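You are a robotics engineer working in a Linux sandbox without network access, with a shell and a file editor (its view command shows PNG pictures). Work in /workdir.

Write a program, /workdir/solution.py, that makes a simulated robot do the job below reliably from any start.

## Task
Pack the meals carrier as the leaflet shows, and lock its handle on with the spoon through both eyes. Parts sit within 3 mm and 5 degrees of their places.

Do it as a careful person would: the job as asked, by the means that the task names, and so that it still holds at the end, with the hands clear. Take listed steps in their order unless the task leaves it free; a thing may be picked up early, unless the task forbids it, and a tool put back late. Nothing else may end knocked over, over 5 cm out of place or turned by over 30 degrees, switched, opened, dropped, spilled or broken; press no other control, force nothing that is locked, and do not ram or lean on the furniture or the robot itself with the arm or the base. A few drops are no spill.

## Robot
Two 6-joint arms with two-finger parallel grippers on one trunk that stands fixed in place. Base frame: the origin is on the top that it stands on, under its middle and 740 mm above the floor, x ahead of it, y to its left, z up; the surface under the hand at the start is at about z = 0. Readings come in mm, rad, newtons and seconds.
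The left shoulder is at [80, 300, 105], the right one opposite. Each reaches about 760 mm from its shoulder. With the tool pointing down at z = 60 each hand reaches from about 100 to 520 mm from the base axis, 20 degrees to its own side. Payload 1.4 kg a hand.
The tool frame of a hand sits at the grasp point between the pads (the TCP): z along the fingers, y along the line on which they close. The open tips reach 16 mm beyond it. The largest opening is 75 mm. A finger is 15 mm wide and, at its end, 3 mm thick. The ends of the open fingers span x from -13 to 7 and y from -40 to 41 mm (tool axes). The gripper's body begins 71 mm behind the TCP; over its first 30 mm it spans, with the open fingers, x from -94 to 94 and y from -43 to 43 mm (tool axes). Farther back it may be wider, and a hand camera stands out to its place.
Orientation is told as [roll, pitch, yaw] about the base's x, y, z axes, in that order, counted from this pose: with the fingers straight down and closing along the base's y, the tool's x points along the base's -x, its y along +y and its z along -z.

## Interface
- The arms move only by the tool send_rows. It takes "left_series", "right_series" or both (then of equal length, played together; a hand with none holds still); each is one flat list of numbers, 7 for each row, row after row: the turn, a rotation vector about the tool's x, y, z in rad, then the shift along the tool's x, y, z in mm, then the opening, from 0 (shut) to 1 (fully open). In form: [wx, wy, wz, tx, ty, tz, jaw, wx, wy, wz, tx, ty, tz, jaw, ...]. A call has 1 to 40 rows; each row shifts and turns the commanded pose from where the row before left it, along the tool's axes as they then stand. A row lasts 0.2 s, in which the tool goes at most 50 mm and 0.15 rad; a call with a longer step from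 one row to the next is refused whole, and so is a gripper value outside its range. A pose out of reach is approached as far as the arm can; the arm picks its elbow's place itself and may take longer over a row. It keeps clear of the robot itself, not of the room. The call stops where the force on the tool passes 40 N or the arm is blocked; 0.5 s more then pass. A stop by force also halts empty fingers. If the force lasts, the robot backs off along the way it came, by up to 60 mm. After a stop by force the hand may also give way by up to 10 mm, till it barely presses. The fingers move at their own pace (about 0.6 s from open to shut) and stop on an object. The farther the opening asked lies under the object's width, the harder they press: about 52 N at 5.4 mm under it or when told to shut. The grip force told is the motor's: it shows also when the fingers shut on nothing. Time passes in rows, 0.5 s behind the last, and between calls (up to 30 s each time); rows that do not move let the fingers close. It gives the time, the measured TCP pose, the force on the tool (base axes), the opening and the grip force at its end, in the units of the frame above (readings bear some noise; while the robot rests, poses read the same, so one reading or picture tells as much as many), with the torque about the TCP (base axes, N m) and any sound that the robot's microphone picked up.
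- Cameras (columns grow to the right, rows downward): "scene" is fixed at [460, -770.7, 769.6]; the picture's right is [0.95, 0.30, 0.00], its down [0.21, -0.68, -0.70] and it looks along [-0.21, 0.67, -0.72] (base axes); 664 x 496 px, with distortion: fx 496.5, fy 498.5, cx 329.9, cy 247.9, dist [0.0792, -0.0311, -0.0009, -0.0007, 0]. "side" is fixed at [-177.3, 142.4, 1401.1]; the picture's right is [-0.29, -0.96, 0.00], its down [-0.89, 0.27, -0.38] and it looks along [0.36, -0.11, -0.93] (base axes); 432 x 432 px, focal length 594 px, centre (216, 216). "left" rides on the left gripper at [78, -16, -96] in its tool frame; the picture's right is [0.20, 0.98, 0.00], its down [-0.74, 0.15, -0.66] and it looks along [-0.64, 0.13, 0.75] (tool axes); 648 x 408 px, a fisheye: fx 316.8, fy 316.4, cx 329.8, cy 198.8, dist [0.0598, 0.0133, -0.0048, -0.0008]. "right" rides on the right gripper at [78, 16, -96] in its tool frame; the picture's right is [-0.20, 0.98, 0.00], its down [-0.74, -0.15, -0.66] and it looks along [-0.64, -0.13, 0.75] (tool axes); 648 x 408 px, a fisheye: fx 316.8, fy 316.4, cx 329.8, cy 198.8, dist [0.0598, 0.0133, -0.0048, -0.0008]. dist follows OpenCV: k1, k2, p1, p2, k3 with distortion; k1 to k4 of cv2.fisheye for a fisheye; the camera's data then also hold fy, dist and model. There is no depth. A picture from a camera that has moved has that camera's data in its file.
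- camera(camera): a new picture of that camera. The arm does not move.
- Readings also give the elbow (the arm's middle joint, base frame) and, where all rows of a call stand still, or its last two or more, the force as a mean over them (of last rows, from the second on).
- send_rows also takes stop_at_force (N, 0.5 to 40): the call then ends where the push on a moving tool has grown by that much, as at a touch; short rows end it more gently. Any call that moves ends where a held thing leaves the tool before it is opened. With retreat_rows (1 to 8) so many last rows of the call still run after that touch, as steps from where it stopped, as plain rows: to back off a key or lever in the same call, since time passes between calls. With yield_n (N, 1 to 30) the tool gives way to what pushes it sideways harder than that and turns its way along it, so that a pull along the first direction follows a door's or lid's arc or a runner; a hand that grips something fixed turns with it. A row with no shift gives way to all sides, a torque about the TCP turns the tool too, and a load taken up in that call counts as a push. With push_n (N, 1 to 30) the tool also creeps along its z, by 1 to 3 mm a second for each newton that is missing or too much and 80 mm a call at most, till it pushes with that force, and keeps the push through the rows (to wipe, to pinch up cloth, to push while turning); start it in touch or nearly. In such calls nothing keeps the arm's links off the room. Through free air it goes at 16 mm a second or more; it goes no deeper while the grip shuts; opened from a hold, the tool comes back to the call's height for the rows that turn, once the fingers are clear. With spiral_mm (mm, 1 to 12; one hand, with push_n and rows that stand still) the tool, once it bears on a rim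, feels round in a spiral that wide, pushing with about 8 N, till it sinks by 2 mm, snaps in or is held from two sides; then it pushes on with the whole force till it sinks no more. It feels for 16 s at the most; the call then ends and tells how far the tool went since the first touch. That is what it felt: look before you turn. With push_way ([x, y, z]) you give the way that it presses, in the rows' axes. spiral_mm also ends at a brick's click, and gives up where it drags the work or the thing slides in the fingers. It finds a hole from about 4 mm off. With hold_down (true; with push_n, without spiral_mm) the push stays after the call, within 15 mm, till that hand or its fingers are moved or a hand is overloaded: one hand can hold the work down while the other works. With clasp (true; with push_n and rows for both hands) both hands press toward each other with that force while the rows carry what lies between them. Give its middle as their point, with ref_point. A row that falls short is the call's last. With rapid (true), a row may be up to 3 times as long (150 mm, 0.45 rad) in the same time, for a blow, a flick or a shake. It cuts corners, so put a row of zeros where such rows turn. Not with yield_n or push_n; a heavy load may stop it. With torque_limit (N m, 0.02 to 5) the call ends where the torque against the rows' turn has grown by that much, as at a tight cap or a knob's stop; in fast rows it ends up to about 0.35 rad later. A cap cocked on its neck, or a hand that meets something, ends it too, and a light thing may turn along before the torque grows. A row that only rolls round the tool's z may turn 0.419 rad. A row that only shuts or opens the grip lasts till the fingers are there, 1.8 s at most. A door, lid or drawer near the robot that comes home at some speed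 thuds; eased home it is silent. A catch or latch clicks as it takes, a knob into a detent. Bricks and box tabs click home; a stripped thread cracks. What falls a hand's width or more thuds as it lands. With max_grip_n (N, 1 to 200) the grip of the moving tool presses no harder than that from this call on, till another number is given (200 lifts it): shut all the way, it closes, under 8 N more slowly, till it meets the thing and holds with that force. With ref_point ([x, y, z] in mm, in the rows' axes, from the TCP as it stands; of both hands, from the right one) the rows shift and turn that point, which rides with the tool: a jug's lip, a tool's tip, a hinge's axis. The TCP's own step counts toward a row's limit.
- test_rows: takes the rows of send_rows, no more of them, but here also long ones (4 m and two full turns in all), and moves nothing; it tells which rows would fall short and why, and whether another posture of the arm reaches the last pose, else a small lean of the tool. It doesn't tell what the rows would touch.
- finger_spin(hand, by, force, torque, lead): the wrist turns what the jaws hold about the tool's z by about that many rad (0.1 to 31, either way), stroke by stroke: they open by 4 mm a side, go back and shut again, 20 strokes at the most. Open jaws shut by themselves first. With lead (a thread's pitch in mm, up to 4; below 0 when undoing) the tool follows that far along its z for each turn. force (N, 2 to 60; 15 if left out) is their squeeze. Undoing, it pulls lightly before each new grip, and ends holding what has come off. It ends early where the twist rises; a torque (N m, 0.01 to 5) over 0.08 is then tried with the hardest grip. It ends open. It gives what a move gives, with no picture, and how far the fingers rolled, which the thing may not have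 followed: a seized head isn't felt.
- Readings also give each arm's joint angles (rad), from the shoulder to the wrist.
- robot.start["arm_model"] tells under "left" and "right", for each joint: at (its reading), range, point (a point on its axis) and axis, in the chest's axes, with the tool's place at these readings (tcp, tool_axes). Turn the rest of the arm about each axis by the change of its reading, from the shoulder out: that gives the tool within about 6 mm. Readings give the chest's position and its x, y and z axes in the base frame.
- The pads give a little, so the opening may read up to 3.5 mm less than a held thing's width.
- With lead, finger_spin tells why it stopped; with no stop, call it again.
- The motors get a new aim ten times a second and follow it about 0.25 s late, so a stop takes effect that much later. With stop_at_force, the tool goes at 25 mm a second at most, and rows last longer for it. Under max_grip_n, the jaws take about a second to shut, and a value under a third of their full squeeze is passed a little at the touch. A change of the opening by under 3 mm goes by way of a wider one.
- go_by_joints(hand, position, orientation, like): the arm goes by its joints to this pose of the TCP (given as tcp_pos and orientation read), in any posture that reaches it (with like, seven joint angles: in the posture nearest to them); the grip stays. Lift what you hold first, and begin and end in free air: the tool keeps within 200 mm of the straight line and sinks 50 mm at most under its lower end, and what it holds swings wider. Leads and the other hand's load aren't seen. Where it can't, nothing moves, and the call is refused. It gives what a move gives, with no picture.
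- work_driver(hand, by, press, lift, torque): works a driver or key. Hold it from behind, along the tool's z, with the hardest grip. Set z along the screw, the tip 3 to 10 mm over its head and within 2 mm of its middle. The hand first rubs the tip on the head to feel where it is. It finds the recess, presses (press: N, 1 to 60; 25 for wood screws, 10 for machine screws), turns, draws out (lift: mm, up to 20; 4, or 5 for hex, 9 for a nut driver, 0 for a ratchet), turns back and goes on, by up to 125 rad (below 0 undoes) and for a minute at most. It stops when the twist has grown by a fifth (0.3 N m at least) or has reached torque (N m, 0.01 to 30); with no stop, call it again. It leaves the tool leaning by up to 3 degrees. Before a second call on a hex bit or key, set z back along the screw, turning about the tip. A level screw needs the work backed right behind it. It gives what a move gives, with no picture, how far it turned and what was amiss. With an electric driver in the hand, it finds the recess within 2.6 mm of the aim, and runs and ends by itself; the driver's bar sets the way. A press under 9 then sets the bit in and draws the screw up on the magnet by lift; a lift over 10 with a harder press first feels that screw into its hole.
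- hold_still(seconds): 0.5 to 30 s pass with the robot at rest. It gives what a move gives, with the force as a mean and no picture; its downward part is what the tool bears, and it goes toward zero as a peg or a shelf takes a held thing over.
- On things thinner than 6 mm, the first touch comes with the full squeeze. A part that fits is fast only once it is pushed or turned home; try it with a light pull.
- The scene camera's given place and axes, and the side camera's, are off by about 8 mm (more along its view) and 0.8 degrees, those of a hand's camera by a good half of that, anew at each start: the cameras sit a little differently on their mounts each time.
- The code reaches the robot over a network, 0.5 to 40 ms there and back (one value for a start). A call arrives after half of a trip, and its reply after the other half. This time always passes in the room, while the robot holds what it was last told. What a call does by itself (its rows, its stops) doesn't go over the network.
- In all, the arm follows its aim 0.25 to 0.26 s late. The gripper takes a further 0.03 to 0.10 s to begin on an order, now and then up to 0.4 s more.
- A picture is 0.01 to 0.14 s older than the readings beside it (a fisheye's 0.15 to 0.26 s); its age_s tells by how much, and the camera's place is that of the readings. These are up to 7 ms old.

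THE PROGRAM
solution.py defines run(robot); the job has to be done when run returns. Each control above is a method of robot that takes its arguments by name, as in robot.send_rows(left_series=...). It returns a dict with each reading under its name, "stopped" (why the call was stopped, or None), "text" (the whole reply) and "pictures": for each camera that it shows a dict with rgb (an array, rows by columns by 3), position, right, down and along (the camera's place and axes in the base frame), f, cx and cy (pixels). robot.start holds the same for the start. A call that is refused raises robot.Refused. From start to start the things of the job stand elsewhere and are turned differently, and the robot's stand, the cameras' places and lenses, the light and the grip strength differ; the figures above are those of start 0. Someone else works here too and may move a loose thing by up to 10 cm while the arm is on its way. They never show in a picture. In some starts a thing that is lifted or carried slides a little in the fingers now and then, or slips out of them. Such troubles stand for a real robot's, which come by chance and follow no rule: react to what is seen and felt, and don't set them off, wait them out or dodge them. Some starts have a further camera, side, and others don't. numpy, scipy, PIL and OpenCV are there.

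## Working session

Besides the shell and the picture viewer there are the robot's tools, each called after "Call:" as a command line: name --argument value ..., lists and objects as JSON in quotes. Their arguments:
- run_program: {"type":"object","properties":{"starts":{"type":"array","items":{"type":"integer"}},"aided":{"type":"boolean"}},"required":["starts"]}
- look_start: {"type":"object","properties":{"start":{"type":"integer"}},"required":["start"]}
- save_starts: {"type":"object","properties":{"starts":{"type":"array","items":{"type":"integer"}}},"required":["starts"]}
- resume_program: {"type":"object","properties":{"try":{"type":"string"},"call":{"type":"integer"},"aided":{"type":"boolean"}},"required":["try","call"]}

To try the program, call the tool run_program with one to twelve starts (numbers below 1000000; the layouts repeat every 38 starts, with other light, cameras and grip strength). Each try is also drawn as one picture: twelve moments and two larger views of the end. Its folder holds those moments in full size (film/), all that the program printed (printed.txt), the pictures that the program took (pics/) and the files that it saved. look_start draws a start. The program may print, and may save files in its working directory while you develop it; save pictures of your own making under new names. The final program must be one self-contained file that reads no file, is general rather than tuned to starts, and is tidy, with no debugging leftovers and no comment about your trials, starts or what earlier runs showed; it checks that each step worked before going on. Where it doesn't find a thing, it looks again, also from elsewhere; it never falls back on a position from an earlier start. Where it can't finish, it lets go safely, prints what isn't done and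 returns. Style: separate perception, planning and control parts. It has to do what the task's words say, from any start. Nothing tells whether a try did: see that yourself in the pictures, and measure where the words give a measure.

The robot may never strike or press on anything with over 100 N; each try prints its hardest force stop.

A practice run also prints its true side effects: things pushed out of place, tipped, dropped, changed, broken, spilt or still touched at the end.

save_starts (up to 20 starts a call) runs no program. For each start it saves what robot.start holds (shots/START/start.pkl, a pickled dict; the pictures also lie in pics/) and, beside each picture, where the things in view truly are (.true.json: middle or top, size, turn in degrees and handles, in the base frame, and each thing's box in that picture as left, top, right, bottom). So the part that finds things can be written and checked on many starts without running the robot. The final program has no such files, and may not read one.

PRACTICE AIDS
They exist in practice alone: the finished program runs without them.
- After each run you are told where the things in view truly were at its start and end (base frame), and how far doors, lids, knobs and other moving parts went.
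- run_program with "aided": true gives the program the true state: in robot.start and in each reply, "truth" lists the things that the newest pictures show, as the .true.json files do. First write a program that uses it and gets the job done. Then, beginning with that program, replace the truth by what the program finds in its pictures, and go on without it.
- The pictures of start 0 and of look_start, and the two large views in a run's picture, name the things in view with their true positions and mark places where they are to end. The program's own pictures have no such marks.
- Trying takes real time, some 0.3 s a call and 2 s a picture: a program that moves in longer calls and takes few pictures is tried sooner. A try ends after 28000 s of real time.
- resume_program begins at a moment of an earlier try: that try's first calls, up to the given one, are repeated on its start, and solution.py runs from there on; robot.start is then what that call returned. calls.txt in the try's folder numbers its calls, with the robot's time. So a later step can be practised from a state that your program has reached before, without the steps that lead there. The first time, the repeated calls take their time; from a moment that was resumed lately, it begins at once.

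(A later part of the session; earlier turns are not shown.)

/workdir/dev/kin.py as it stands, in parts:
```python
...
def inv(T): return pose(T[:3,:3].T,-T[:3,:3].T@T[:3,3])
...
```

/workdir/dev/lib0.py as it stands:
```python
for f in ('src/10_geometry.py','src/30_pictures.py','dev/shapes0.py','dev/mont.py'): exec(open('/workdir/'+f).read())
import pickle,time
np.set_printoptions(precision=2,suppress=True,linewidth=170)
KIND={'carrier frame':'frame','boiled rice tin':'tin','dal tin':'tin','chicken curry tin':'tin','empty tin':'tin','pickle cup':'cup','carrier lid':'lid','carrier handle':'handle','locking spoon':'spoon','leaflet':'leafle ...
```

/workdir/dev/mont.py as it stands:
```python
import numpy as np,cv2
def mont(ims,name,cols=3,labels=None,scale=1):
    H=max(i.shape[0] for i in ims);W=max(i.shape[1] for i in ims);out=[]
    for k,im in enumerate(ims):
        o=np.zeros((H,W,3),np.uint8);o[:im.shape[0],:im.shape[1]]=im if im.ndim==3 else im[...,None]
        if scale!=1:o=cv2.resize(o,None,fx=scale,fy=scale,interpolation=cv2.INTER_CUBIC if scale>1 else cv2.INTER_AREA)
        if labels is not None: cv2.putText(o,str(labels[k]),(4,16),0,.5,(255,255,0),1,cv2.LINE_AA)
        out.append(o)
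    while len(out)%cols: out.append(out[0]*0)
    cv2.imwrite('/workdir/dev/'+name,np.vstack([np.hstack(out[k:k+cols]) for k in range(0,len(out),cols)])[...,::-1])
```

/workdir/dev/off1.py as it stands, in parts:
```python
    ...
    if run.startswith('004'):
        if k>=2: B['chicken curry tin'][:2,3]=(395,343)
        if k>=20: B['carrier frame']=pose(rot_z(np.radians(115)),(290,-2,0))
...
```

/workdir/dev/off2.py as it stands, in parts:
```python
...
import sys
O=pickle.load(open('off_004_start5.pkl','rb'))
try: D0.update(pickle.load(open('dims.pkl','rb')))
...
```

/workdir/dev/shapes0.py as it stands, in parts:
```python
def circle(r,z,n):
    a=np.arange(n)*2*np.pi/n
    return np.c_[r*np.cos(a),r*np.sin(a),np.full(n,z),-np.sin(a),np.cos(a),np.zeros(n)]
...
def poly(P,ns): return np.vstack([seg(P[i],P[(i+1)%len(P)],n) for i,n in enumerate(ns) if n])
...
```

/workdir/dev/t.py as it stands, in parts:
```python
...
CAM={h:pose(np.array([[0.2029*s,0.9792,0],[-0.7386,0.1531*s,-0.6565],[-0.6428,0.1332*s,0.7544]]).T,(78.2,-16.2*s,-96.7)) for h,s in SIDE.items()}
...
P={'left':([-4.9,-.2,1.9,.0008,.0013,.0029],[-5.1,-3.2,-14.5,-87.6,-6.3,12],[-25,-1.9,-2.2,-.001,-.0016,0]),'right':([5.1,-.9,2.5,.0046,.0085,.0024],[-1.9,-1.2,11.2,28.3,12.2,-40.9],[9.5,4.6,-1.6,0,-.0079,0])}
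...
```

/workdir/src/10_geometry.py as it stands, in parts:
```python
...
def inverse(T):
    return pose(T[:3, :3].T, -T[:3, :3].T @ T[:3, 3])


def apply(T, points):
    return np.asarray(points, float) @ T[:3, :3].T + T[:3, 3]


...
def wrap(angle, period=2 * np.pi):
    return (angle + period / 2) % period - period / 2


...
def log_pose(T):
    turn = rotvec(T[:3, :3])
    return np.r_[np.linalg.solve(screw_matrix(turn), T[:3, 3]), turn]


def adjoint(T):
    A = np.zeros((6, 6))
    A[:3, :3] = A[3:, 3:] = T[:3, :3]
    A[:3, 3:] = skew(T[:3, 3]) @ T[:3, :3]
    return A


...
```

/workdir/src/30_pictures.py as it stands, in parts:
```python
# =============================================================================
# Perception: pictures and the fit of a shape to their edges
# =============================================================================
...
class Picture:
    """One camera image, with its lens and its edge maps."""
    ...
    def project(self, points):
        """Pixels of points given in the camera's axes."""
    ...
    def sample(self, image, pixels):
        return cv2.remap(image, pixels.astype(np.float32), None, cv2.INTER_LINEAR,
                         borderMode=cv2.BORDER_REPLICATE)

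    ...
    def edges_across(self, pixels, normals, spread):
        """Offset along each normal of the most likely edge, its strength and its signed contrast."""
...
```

View /workdir/dev/a.png

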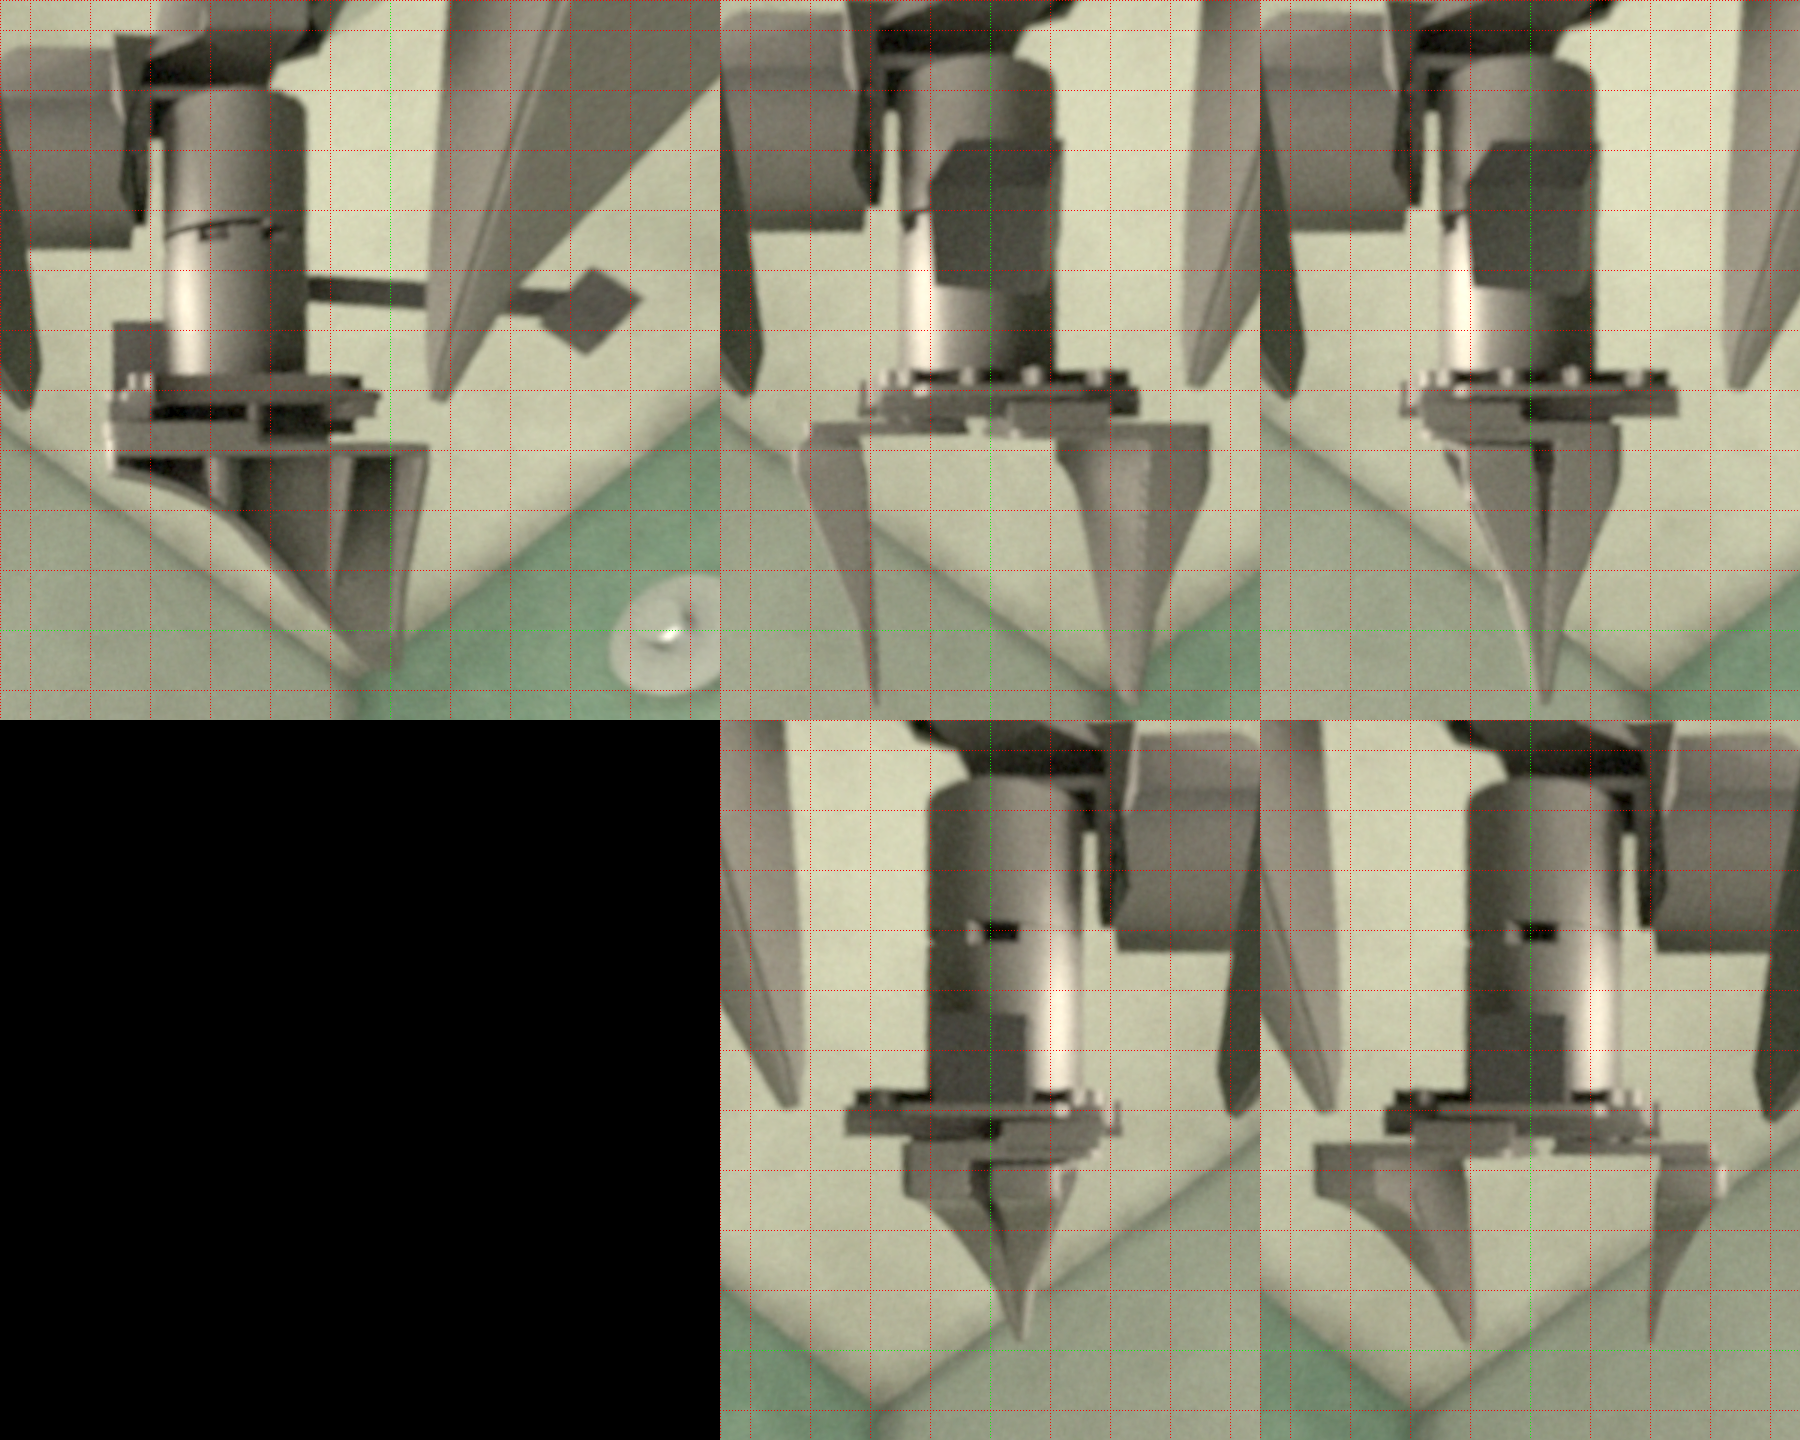

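```bash
cd /workdir/dev; export OMP_NUM_THREADS=1 OPENBLAS_NUM_THREADS=1
sed -n '1,/^    return t/p' off3.py > t.py; cat >> t.py <<'E'
V=np.array([(3,2,14),(4.5,5,0),(6,8.5,-10),(7,12,-20),(10,22,-42),(-8,0,14),(-20,0,0),(-38,1,-20),(-52,2,-34)],float)
def model(V,g):
    E=np.vstack([poly(V[:5],(5,4,4,10,0)),poly(V[5:],(6,8,5,0))])+(0,g/2,0,0,0,0)
    return np.vstack([E,E*(1,-1,1,1,-1,1)])
D=[]
for i in range(38):
    s=pickle.load(open(f'../shots/{i}/start.pkl','rb'))
    for h in HANDS: D.append((h,Picture(s['pictures'][h]),75))
rng=np.random.default_rng(0);P=np.diag(np.r_[[3.]*3,[.0055]*3]**2)
for it in range(7):
    A=np.diag(np.tile([.5,.5,1e5],len(V)));b=np.zeros(V.size);E=model(V,75);X=[];sup=[];ims=[]
    dE=[(model(V+.01*np.eye(V.size)[k].reshape(-1,3),75)-E)[:,:3]*100 for k in range(V.size)]
    for h,pic,g in D:
        M=inverse(CAM[h]);H=-adjoint(CAM[h]);F=Fit(pic,M,H@P@H.T,lambda M:(E[:,:3],E[:,3:]),rng);sup.append(F.support)
        pts,o,off,res,w,con,glow,hits=F.dbg;x=log_pose(inverse(CAM[h])@inverse(F.pose));X.append(x)
        if len(ims)<2:
            im=cv2.resize(pic.rgb,None,fx=2,fy=2)
            for p,hh in zip(o.pixels,hits): cv2.circle(im,tuple(np.rint(p*2+.5).astype(int)),1,(255,255,0) if hh>.5 else (255,0,255),-1)
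            ims.append(im[240:720,200:1100])
        if F.support<.5: continue
        Jv=np.array([(o.across[:,:3]*d).sum(1) for d in dE]).T;Jx=o.across@H
        off,st,con=pic.edges_across(o.pixels,o.normals,2);res=off+.8*con;w=(st>5)/(1+res**2)+1e-6
        Si=np.linalg.inv(Jx@P@Jx.T+np.diag(.4**2/w));A+=Jv.T@Si@Jv;b+=Jv.T@Si@(res+Jx@x)
    V+=np.linalg.solve(A,b).reshape(-1,3)
print(np.sort(sup)[[0,1,2,5,38]],np.mean(X,0)*[1,1,1,1e3,1e3,1e3],np.std(X,0)*[1,1,1,1e3,1e3,1e3]);print(V.round(2).tolist());print(np.array(X)[[10,11,40,41]]*[1,1,1,1e3,1e3,1e3])
O={o['k']+2:o for o in pickle.load(open('off_004_start5.pkl','rb'))}
def rect(i,n,f,ur,vr,sc=4):
    o=O[i];pic=Picture(o['l']['pic']);u,v=np.meshgrid(np.arange(*ur,1/sc),np.arange(vr[1],vr[0],-1/sc));M=inverse(o['C'])@o['B'][n]
    e=inverse(M)[:3,3];im=pic.sample(pic.rgb,pic.project(apply(M,np.stack(np.broadcast_arrays(*f(u,v,np.arctan2(-e[1],-e[0]))),-1))))
    im[((np.abs(wrap(u,10))<.5/sc)|(np.abs(wrap(v,10))<.5/sc))&(np.indices(u.shape).sum(0)%4==0)]=(0,0,255);return im
wall=lambda r:lambda u,v,a:(r*np.cos(a+u/r),r*np.sin(a+u/r),v)
R=[rect(3,'boiled rice tin',wall(49.7),(-20,20),(0,70)),rect(27,'dal tin',wall(49.7),(-20,20),(0,70)),rect(4,'chicken curry tin',wall(49.7),(-20,20),(0,70)),rect(30,'empty tin',wall(49.7),(-20,20),(0,70)),rect(34,'pickle cup',wall(22.7),(-20,20),(0,70)),rect(15,'carrier handle',lambda u,v,a:(0,u,v),(-50,50),(0,70)),rect(37,'locking spoon',lambda u,v,a:(u,-20*np.sign(a),v),(-75,75),(0,70))]
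cv2.imwrite('a.png',np.vstack([np.hstack(ims),np.hstack(R)])[...,::-1])
E
python3 t.py
```

```text
[0.46 0.81 0.82 0.83 0.86] [-0.28 -1.19  1.7  -4.22  1.22  0.64] [2.69 2.61 4.66 3.27 3.71 7.25]
[[4.18, -6.39, 14.0], [8.1, 3.45, 0.0], [6.07, 6.43, -10.0], [6.82, 9.44, -20.01], [6.49, 19.0, -42.0], [-2.21, -1.09, 14.0], [-15.92, -0.96, 0.0], [-34.87, 0.47, -20.0], [-48.24, 1.49, -34.0]]
[[-0.34 -3.04 -0.2  -3.14  7.08  6.51]
 [ 0.2  -1.5   7.69 -5.96 -2.77 -8.82]
 [-4.59 -2.28  5.27 -4.54  4.88 12.79]
 [ 5.62 -2.06  4.93 -0.64  4.35 -0.86]]
```

View /workdir/dev/a.png

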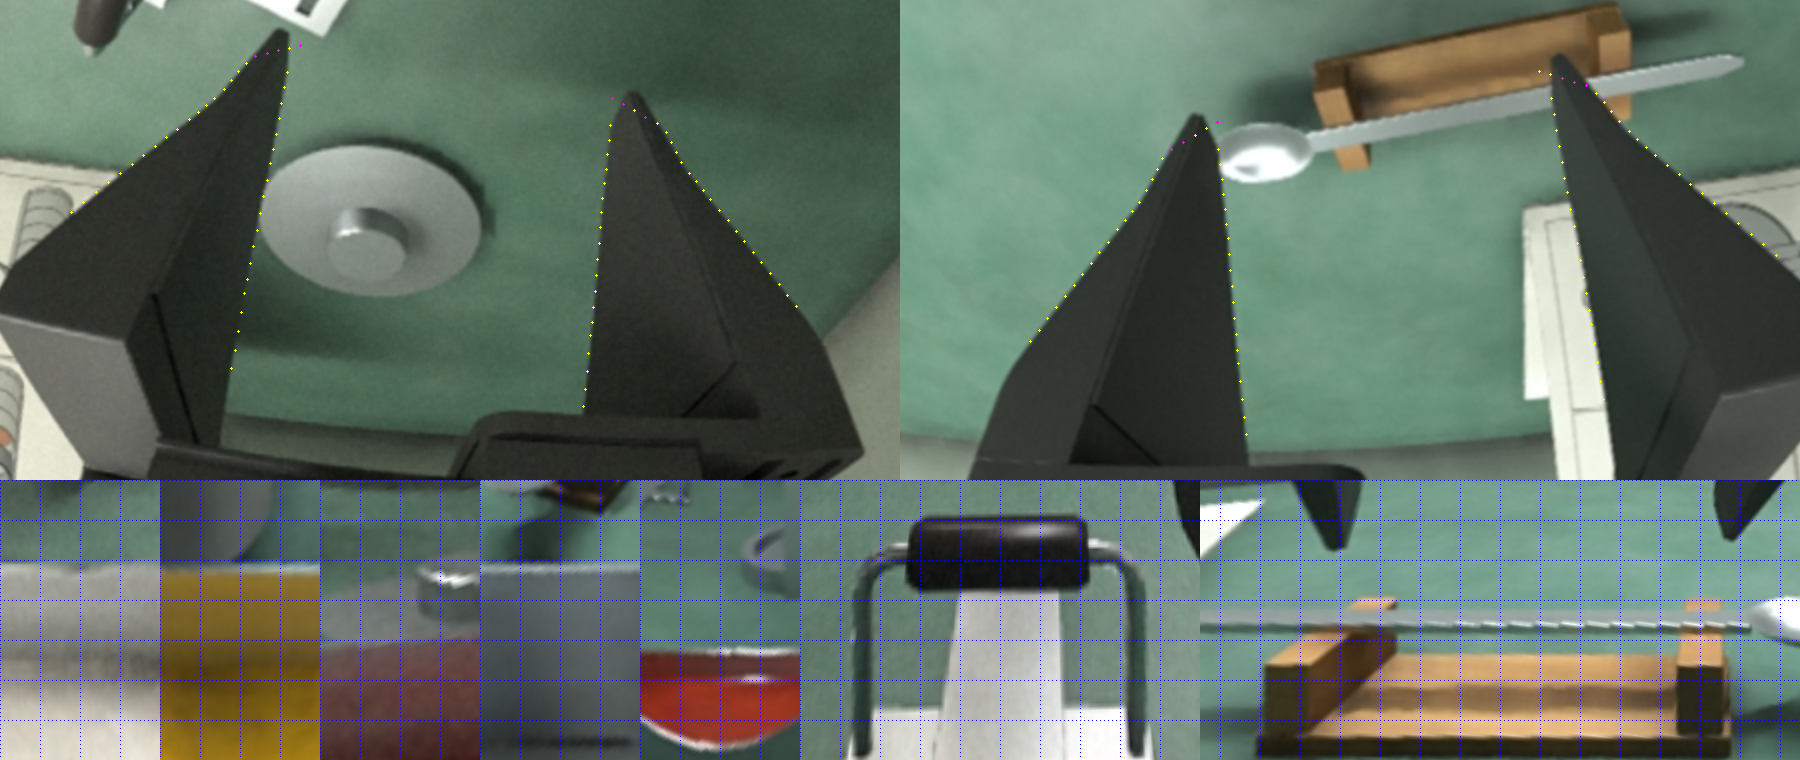

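```bash
cd /workdir/dev; export OMP_NUM_THREADS=1 OPENBLAS_NUM_THREADS=1; python3 - <<'E'
s=open('t.py').read()
a=s.index('V=np.array');b=s.index('    return np.vstack([E,E*')
s=s[:a]+'''V=np.array([(12,19,-42),(9.5,9.5,-20),(8.5,6,-10),(7.5,3.5,0),(6,2,15.5),(6,0,15.5),(-2,0,15.5),(-16,0,0),(-35,1,-20),(-49,2,-34)],float)
def model(V,g):
    E=poly(V,(8,4,4,5,3,4,6,6,4,0))+(0,g/2,0,0,0,0)
'''+s[b:]
s=s[:s.index('O={o[')]+"mont([im[0:240,200:750] for im in ims],'a.png',2,scale=1.5)\n"
s=s.replace("np.tile([.5,.5,1e5]","np.tile([10,10,1e5]").replace("+Jx@x)","+Jx@x)")
open('t.py','w').write(s)
E
python3 t.py
```

```text
[0.53 0.92 0.93 0.96 0.98] [-0.21 -2.09  1.2   0.29  1.4   0.56] [2.63 2.49 4.79 4.55 3.91 4.58]
[[7.98, 19.46, -42.0], [8.14, 10.07, -20.0], [7.66, 6.62, -10.0], [7.87, 4.82, 0.0], [7.83, 2.0, 15.5], [7.23, -0.61, 15.5], [-3.16, -0.7, 15.5], [-17.09, -0.63, 0.0], [-35.29, 0.67, -20.0], [-47.87, 1.48, -34.0]]
[[-0.3  -3.78 -0.68  2.83  7.04 -0.66]
 [ 0.22 -2.69  7.14 -4.27 -2.89 -1.13]
 [-3.9  -3.11  4.65  1.01  0.36  6.86]
 [ 5.05 -2.81  4.25  4.75  8.44  6.89]]
```

View /workdir/dev/a.png

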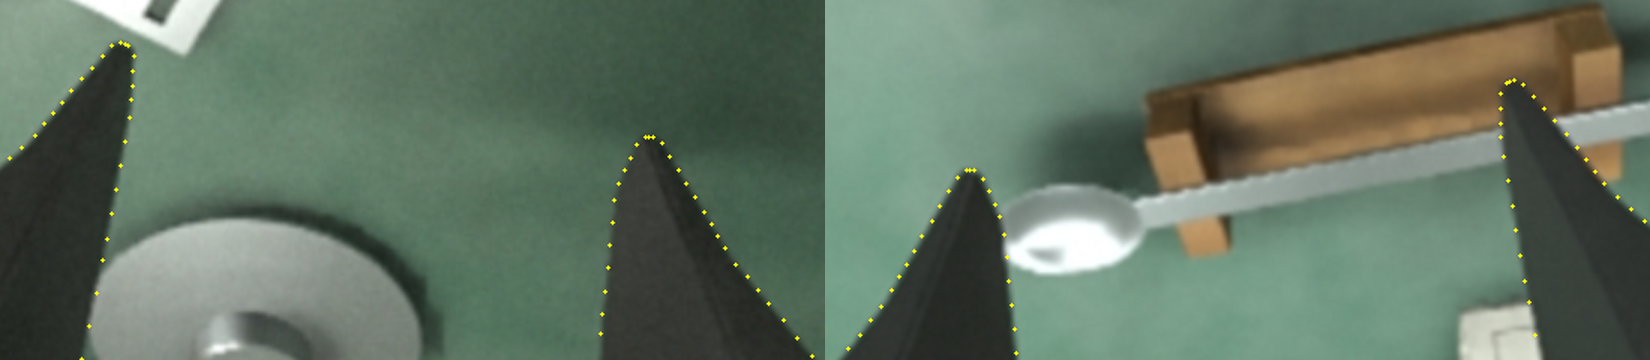

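```bash
cd /workdir/dev; export OMP_NUM_THREADS=1 OPENBLAS_NUM_THREADS=1; sed -i 's/(-49,2,-34)\],float)/(-49,2,-34)],float)-(0,0,2.5)/; s/range(7)/range(9)/' t.py; python3 t.py
cat > t2.py <<'E'
from lib0 import *
O={o['k']+2:o for o in pickle.load(open('off_004_start5.pkl','rb'))};ims=[]
for i in (15,28,21):
    o=O[i];pic=Picture(o['l']['pic']);im=pic.rgb.copy()
    for r,z in((48,0),(48,45),(40,90),(22,130),(22,250)):
        for p in pic.project(apply(inverse(o['C']),circle(r,z,40)[:,:3])): cv2.circle(im,tuple(np.rint(p).astype(int)),1,(255,255,0),-1)
    ims.append(im[150:408,:258] if i==15 else im[:258,390:])
mont(ims,'a.png',3,scale=1.3)
E
python3 t2.py
```

```text
[0.54 0.94 0.94 0.96 0.98] [-0.2  -1.14  1.21 -0.23  1.38  0.6 ] [2.62 2.48 4.71 4.56 4.02 4.58]
[[8.24, 19.1, -44.5], [8.36, 9.76, -22.5], [8.04, 6.06, -12.5], [8.16, 4.29, -2.5], [8.21, 1.41, 13.0], [7.6, -1.17, 13.0], [-2.66, -1.25, 13.0], [-16.61, -1.15, -2.5], [-34.87, 0.16, -22.5], [-47.55, 1.0, -36.5]]
[[-0.26 -2.79 -0.67  2.29  7.54 -0.05]
 [ 0.24 -1.73  7.05 -4.74 -3.82 -1.53]
 [-3.9  -2.14  4.61  0.51  1.55  7.52]
 [ 5.03 -1.86  4.22  4.2   7.31  6.27]]
```

View /workdir/dev/a.png

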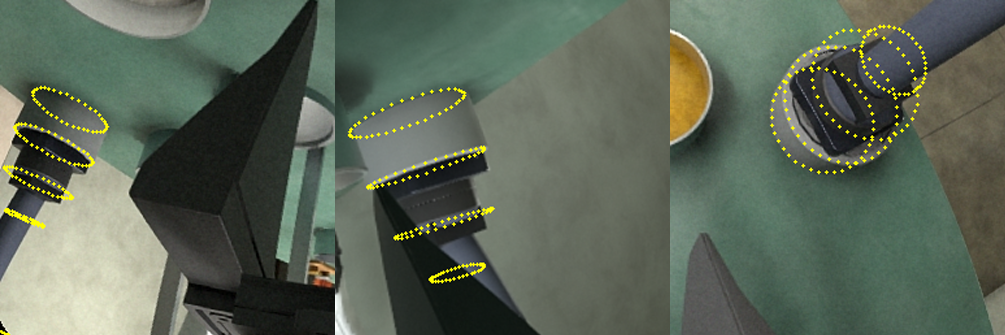

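```bash
cd /workdir && ls -la . src dev runs && cat src/10_geometry.py
```

```text
.:
total 40
drwxr-xr-x  8 agent agent 4096 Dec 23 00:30 .
drwxr-xr-x 22 root  root  4096 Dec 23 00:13 ..
drwxr-xr-x  2 agent agent 4096 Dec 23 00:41 dev
drwxr-xr-x  2 agent agent 4096 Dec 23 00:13 pics
drwxr-xr-x  6 agent agent 4096 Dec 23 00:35 runs
drwxr-xr-x 40 agent agent 4096 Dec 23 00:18 shots
-rw-r--r--  1 agent agent 8030 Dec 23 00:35 solution.py
drwxr-xr-x  2 agent agent 4096 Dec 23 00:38 src
drwxr-xr-x  3 agent agent 4096 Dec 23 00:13 start0

dev:
total 90632
drwxr-xr-x 2 agent agent     4096 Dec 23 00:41 .
drwxr-xr-x 8 agent agent     4096 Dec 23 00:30 ..
-rw-r--r-- 1 agent agent   478456 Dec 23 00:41 a.png
-rw-r--r-- 1 agent agent    35275 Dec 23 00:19 all.txt
-rw-r--r-- 1 agent agent  5203500 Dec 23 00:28 b.png
-rw-r--r-- 1 agent agent  4766822 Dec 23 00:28 c.png
-rw-r--r-- 1 agent agent      698 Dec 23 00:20 cam0.py
-rw-r--r-- 1 agent agent    32483 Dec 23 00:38 cams20.pkl
-rw-r--r-- 1 agent agent    88095 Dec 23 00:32 cams5.pkl
-rw-r--r-- 1 agent agent  5399952 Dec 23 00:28 d.png
-rw-r--r-- 1 agent agent     1131 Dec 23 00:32 dims.pkl
-rw-r--r-- 1 agent agent     1131 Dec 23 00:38 dims5.pkl
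-rw-r--r-- 1 agent agent     3084 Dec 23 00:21 expl.py
-rw-r--r-- 1 agent agent     2039 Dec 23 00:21 kin.py
-rw-r--r-- 1 agent agent  5076799 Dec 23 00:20 leaf.png
-rw-r--r-- 1 agent agent      422 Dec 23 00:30 lib0.py
-rw-r--r-- 1 agent agent      681 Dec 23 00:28 mont.py
-rw-r--r-- 1 agent agent     3100 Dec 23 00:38 off1.py
-rw-r--r-- 1 agent agent     2102 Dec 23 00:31 off2.py
-rw-r--r-- 1 agent agent     2067 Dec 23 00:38 off2b.py
-rw-r--r-- 1 agent agent     1892 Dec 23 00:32 off3.py
-rw-r--r-- 1 agent agent     2801 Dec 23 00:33 off4.py
-rw-r--r-- 1 agent agent 40132694 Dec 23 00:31 off_004_start5.pkl
-rw-r--r-- 1 agent agent 14959674 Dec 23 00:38 off_006_start20.pkl
-rw-r--r-- 1 agent agent  5296591 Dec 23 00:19 scenes0.png
-rw-r--r-- 1 agent agent  5350473 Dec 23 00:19 scenes12.png
-rw-r--r-- 1 agent agent  4907248 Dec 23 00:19 scenes24.png
-rw-r--r-- 1 agent agent   965427 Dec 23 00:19 scenes36.png
-rw-r--r-- 1 agent agent     3514 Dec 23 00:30 shapes0.py
-rw-r--r-- 1 agent agent     2454 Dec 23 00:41 t.py
-rw-r--r-- 1 agent agent      458 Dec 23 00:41 t2.py
-rw-r--r-- 1 agent agent      179 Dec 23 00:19 truth.py

runs:
total 24
drwxr-xr-x 6 agent agent 4096 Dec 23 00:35 .
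drwxr-xr-x 8 agent agent 4096 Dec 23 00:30 ..
drwxr-xr-x 4 agent agent 4096 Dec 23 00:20 003_start2
drwxr-xr-x 4 agent agent 4096 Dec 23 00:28 004_start5
drwxr-xr-x 4 agent agent 4096 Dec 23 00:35 005_start20
drwxr-xr-x 4 agent agent 4096 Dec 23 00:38 006_start20

src:
total 28
drwxr-xr-x 2 agent agent  4096 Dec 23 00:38 .
drwxr-xr-x 8 agent agent  4096 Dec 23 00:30 ..
-rw-r--r-- 1 agent agent  5205 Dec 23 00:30 10_geometry.py
-rw-r--r-- 1 agent agent 10146 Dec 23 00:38 30_pictures.py
import itertools

import cv2
import numpy as np
from scipy.spatial.transform import Rotation

# =============================================================================
# Geometry and kinematics (mm, rad; poses are 4 x 4, twists are shift then turn)
# =============================================================================

HANDS = ("left", "right")
SIDE = {"left": 1, "right": -1}
OTHER = {"left": "right", "right": "left"}
UP = np.array([0.0, 0.0, 1.0])
FINGERS_DOWN = np.diag([-1.0, 1.0, -1.0])
JOINT_LOW = np.array([-2.583, -1.536, 0.035, -1.536, 0.035, -2.059])
JOINT_HIGH = np.array([3.019, 2.059, 3.054, 1.536, 3.107, 2.059])
FULL_GAP = 75.0


def rot(vector):
    return cv2.Rodrigues(np.asarray(vector, float))[0]


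def rotvec(R):
    return Rotation.from_matrix(R).as_rotvec()


def rot_x(a):
    c, s = np.cos(a), np.sin(a)
    return np.array([[1, 0, 0], [0, c, -s], [0, s, c]])


def rot_y(a):
    c, s = np.cos(a), np.sin(a)
    return np.array([[c, 0, s], [0, 1, 0], [-s, 0, c]])


def rot_z(a):
    c, s = np.cos(a), np.sin(a)
    return np.array([[c, -s, 0], [s, c, 0], [0, 0, 1]])


def pose(R=None, p=(0, 0, 0)):
    T = np.eye(4)
    if R is not None:
        T[:3, :3] = R
    T[:3, 3] = p
    return T


def shift(x=0.0, y=0.0, z=0.0):
    return pose(p=(x, y, z))


def inverse(T):
    return pose(T[:3, :3].T, -T[:3, :3].T @ T[:3, 3])


def apply(T, points):
    return np.asarray(points, float) @ T[:3, :3].T + T[:3, 3]


def unit(v):
    return v / np.maximum(np.linalg.norm(v, axis=-1, keepdims=True), 1e-12)


def wrap(angle, period=2 * np.pi):
    return (angle + period / 2) % period - period / 2


def yaw_of(T):
    return np.arctan2(T[1, 0], T[0, 0])


def tilt_of(T):
    return np.arccos(np.clip(T[2, 2], -1, 1))


def skew(v):
    return np.array([[0, -v[2], v[1]], [v[2], 0, -v[0]], [-v[1], v[0], 0]])


def screw_matrix(turn):
    angle, K = max(np.linalg.norm(turn), 1e-4), skew(turn)
    return np.eye(3) + (1 - np.cos(angle)) / angle**2 * K + (angle - np.sin(angle)) / angle**3 * K @ K


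def exp_twist(twist):
    return pose(rot(twist[3:]), screw_matrix(twist[3:]) @ twist[:3])


def log_pose(T):
    turn = rotvec(T[:3, :3])
    return np.r_[np.linalg.solve(screw_matrix(turn), T[:3, 3]), turn]


def adjoint(T):
    A = np.zeros((6, 6))
    A[:3, :3] = A[3:, 3:] = T[:3, :3]
    A[:3, 3:] = skew(T[:3, 3]) @ T[:3, :3]
    return A


def gap_between(A, B):
    """Distance and angle between two poses."""
    cosine = (np.sum(A[:3, :3] * B[:3, :3]) - 1) / 2
    return np.linalg.norm(A[:3, 3] - B[:3, 3]), np.arccos(np.clip(cosine, -1, 1))


def blend(A, B, t):
    R = A[:3, :3] @ rot(t * rotvec(A[:3, :3].T @ B[:3, :3]))
    return pose(R, A[:3, 3] + t * (B[:3, 3] - A[:3, 3]))


def straight(A, B, step, turn=0.1):
    """Poses along the straight way from A (left out) to B."""
    distance, angle = gap_between(A, B)
    count = max(1, int(np.ceil(max(distance / step, angle / turn))))
    return [blend(A, B, k / count) for k in range(1, count + 1)]


def arm_base(hand):
    return np.array([60.0, 300.0 * SIDE[hand], 105.0])


def link_poses(hand, q):
    """Poses of the six links and of the tool."""
    s = SIDE[hand]
    steps = (
        pose(rot_z(-s * q[0]), arm_base(hand)),
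        pose(rot_y(q[1]), (20, 0, 0)),
        pose(rot_y(q[2]), (0, 0, 264)),
        pose(rot_y(q[3]), (-60, 0, 245)),
        pose(rot_x(-s * (q[4] - np.pi / 2)), (0, 0, 74)),
        pose(rot_z(-s * q[5])),
        shift(44, 0, 166.3),
    )
    return list(itertools.accumulate(steps, np.matmul))


def tool_pose(hand, q):
    return link_poses(hand, q)[-1]


def joint_twists(hand, q):
    """Base-frame twist of the tool for a unit turn of each joint (6 x 6)."""
    s, links = SIDE[hand], link_poses(hand, q)
    columns = zip(links, (2, 1, 1, 1, 0, 2), (-s, 1, 1, 1, -s, -s))
    axes = np.array([T[:3, k] * sign for T, k, sign in columns])
    origins = np.array([T[:3, 3] for T in links[:6]])
    return np.hstack([np.cross(origins, axes), axes]).T


def solve_joints(hand, T):
    """Elbow-up joint angles of a tool pose, limits unchecked; None beyond the arm's length."""
    s = SIDE[hand]
    wrist = apply(T, (-44, 0, -166.3)) - arm_base(hand)
    swing = np.arctan2(wrist[1], wrist[0])
    R = rot_z(-swing) @ T[:3, :3]
    lean = -np.arcsin(np.clip(R[1, 2], -1, 1))
    pitch = np.arctan2(R[0, 2], R[2, 2]) % (2 * np.pi)
    roll = yaw_of(rot_x(-lean) @ rot_y(-pitch) @ R)
    out = np.hypot(wrist[0], wrist[1]) - 20 - 74 * np.sin(pitch)
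    up = wrist[2] - 74 * np.cos(pitch)
    upper, fore = 264.0, np.hypot(60, 245)
    cosine = (out**2 + up**2 - upper**2 - fore**2) / (2 * upper * fore)
    if abs(cosine) > 0.99:
        return None
    bend = np.arccos(cosine)
    shoulder = np.arctan2(out, up) - np.arctan2(fore * np.sin(bend), upper + fore * cosine)
    elbow = bend + np.arctan2(60, 245)
    return np.array([-s * swing, shoulder, elbow, pitch - shoulder - elbow, np.pi / 2 - s * lean, -s * roll])


def joint_margin(q):
    """How far a posture is from the nearest joint limit or from the stretched elbow."""
    if q is None:
        return -1.0
    return min((q - JOINT_LOW).min(), (JOINT_HIGH - q).min(), (q[2] - 0.45) / 2)
```

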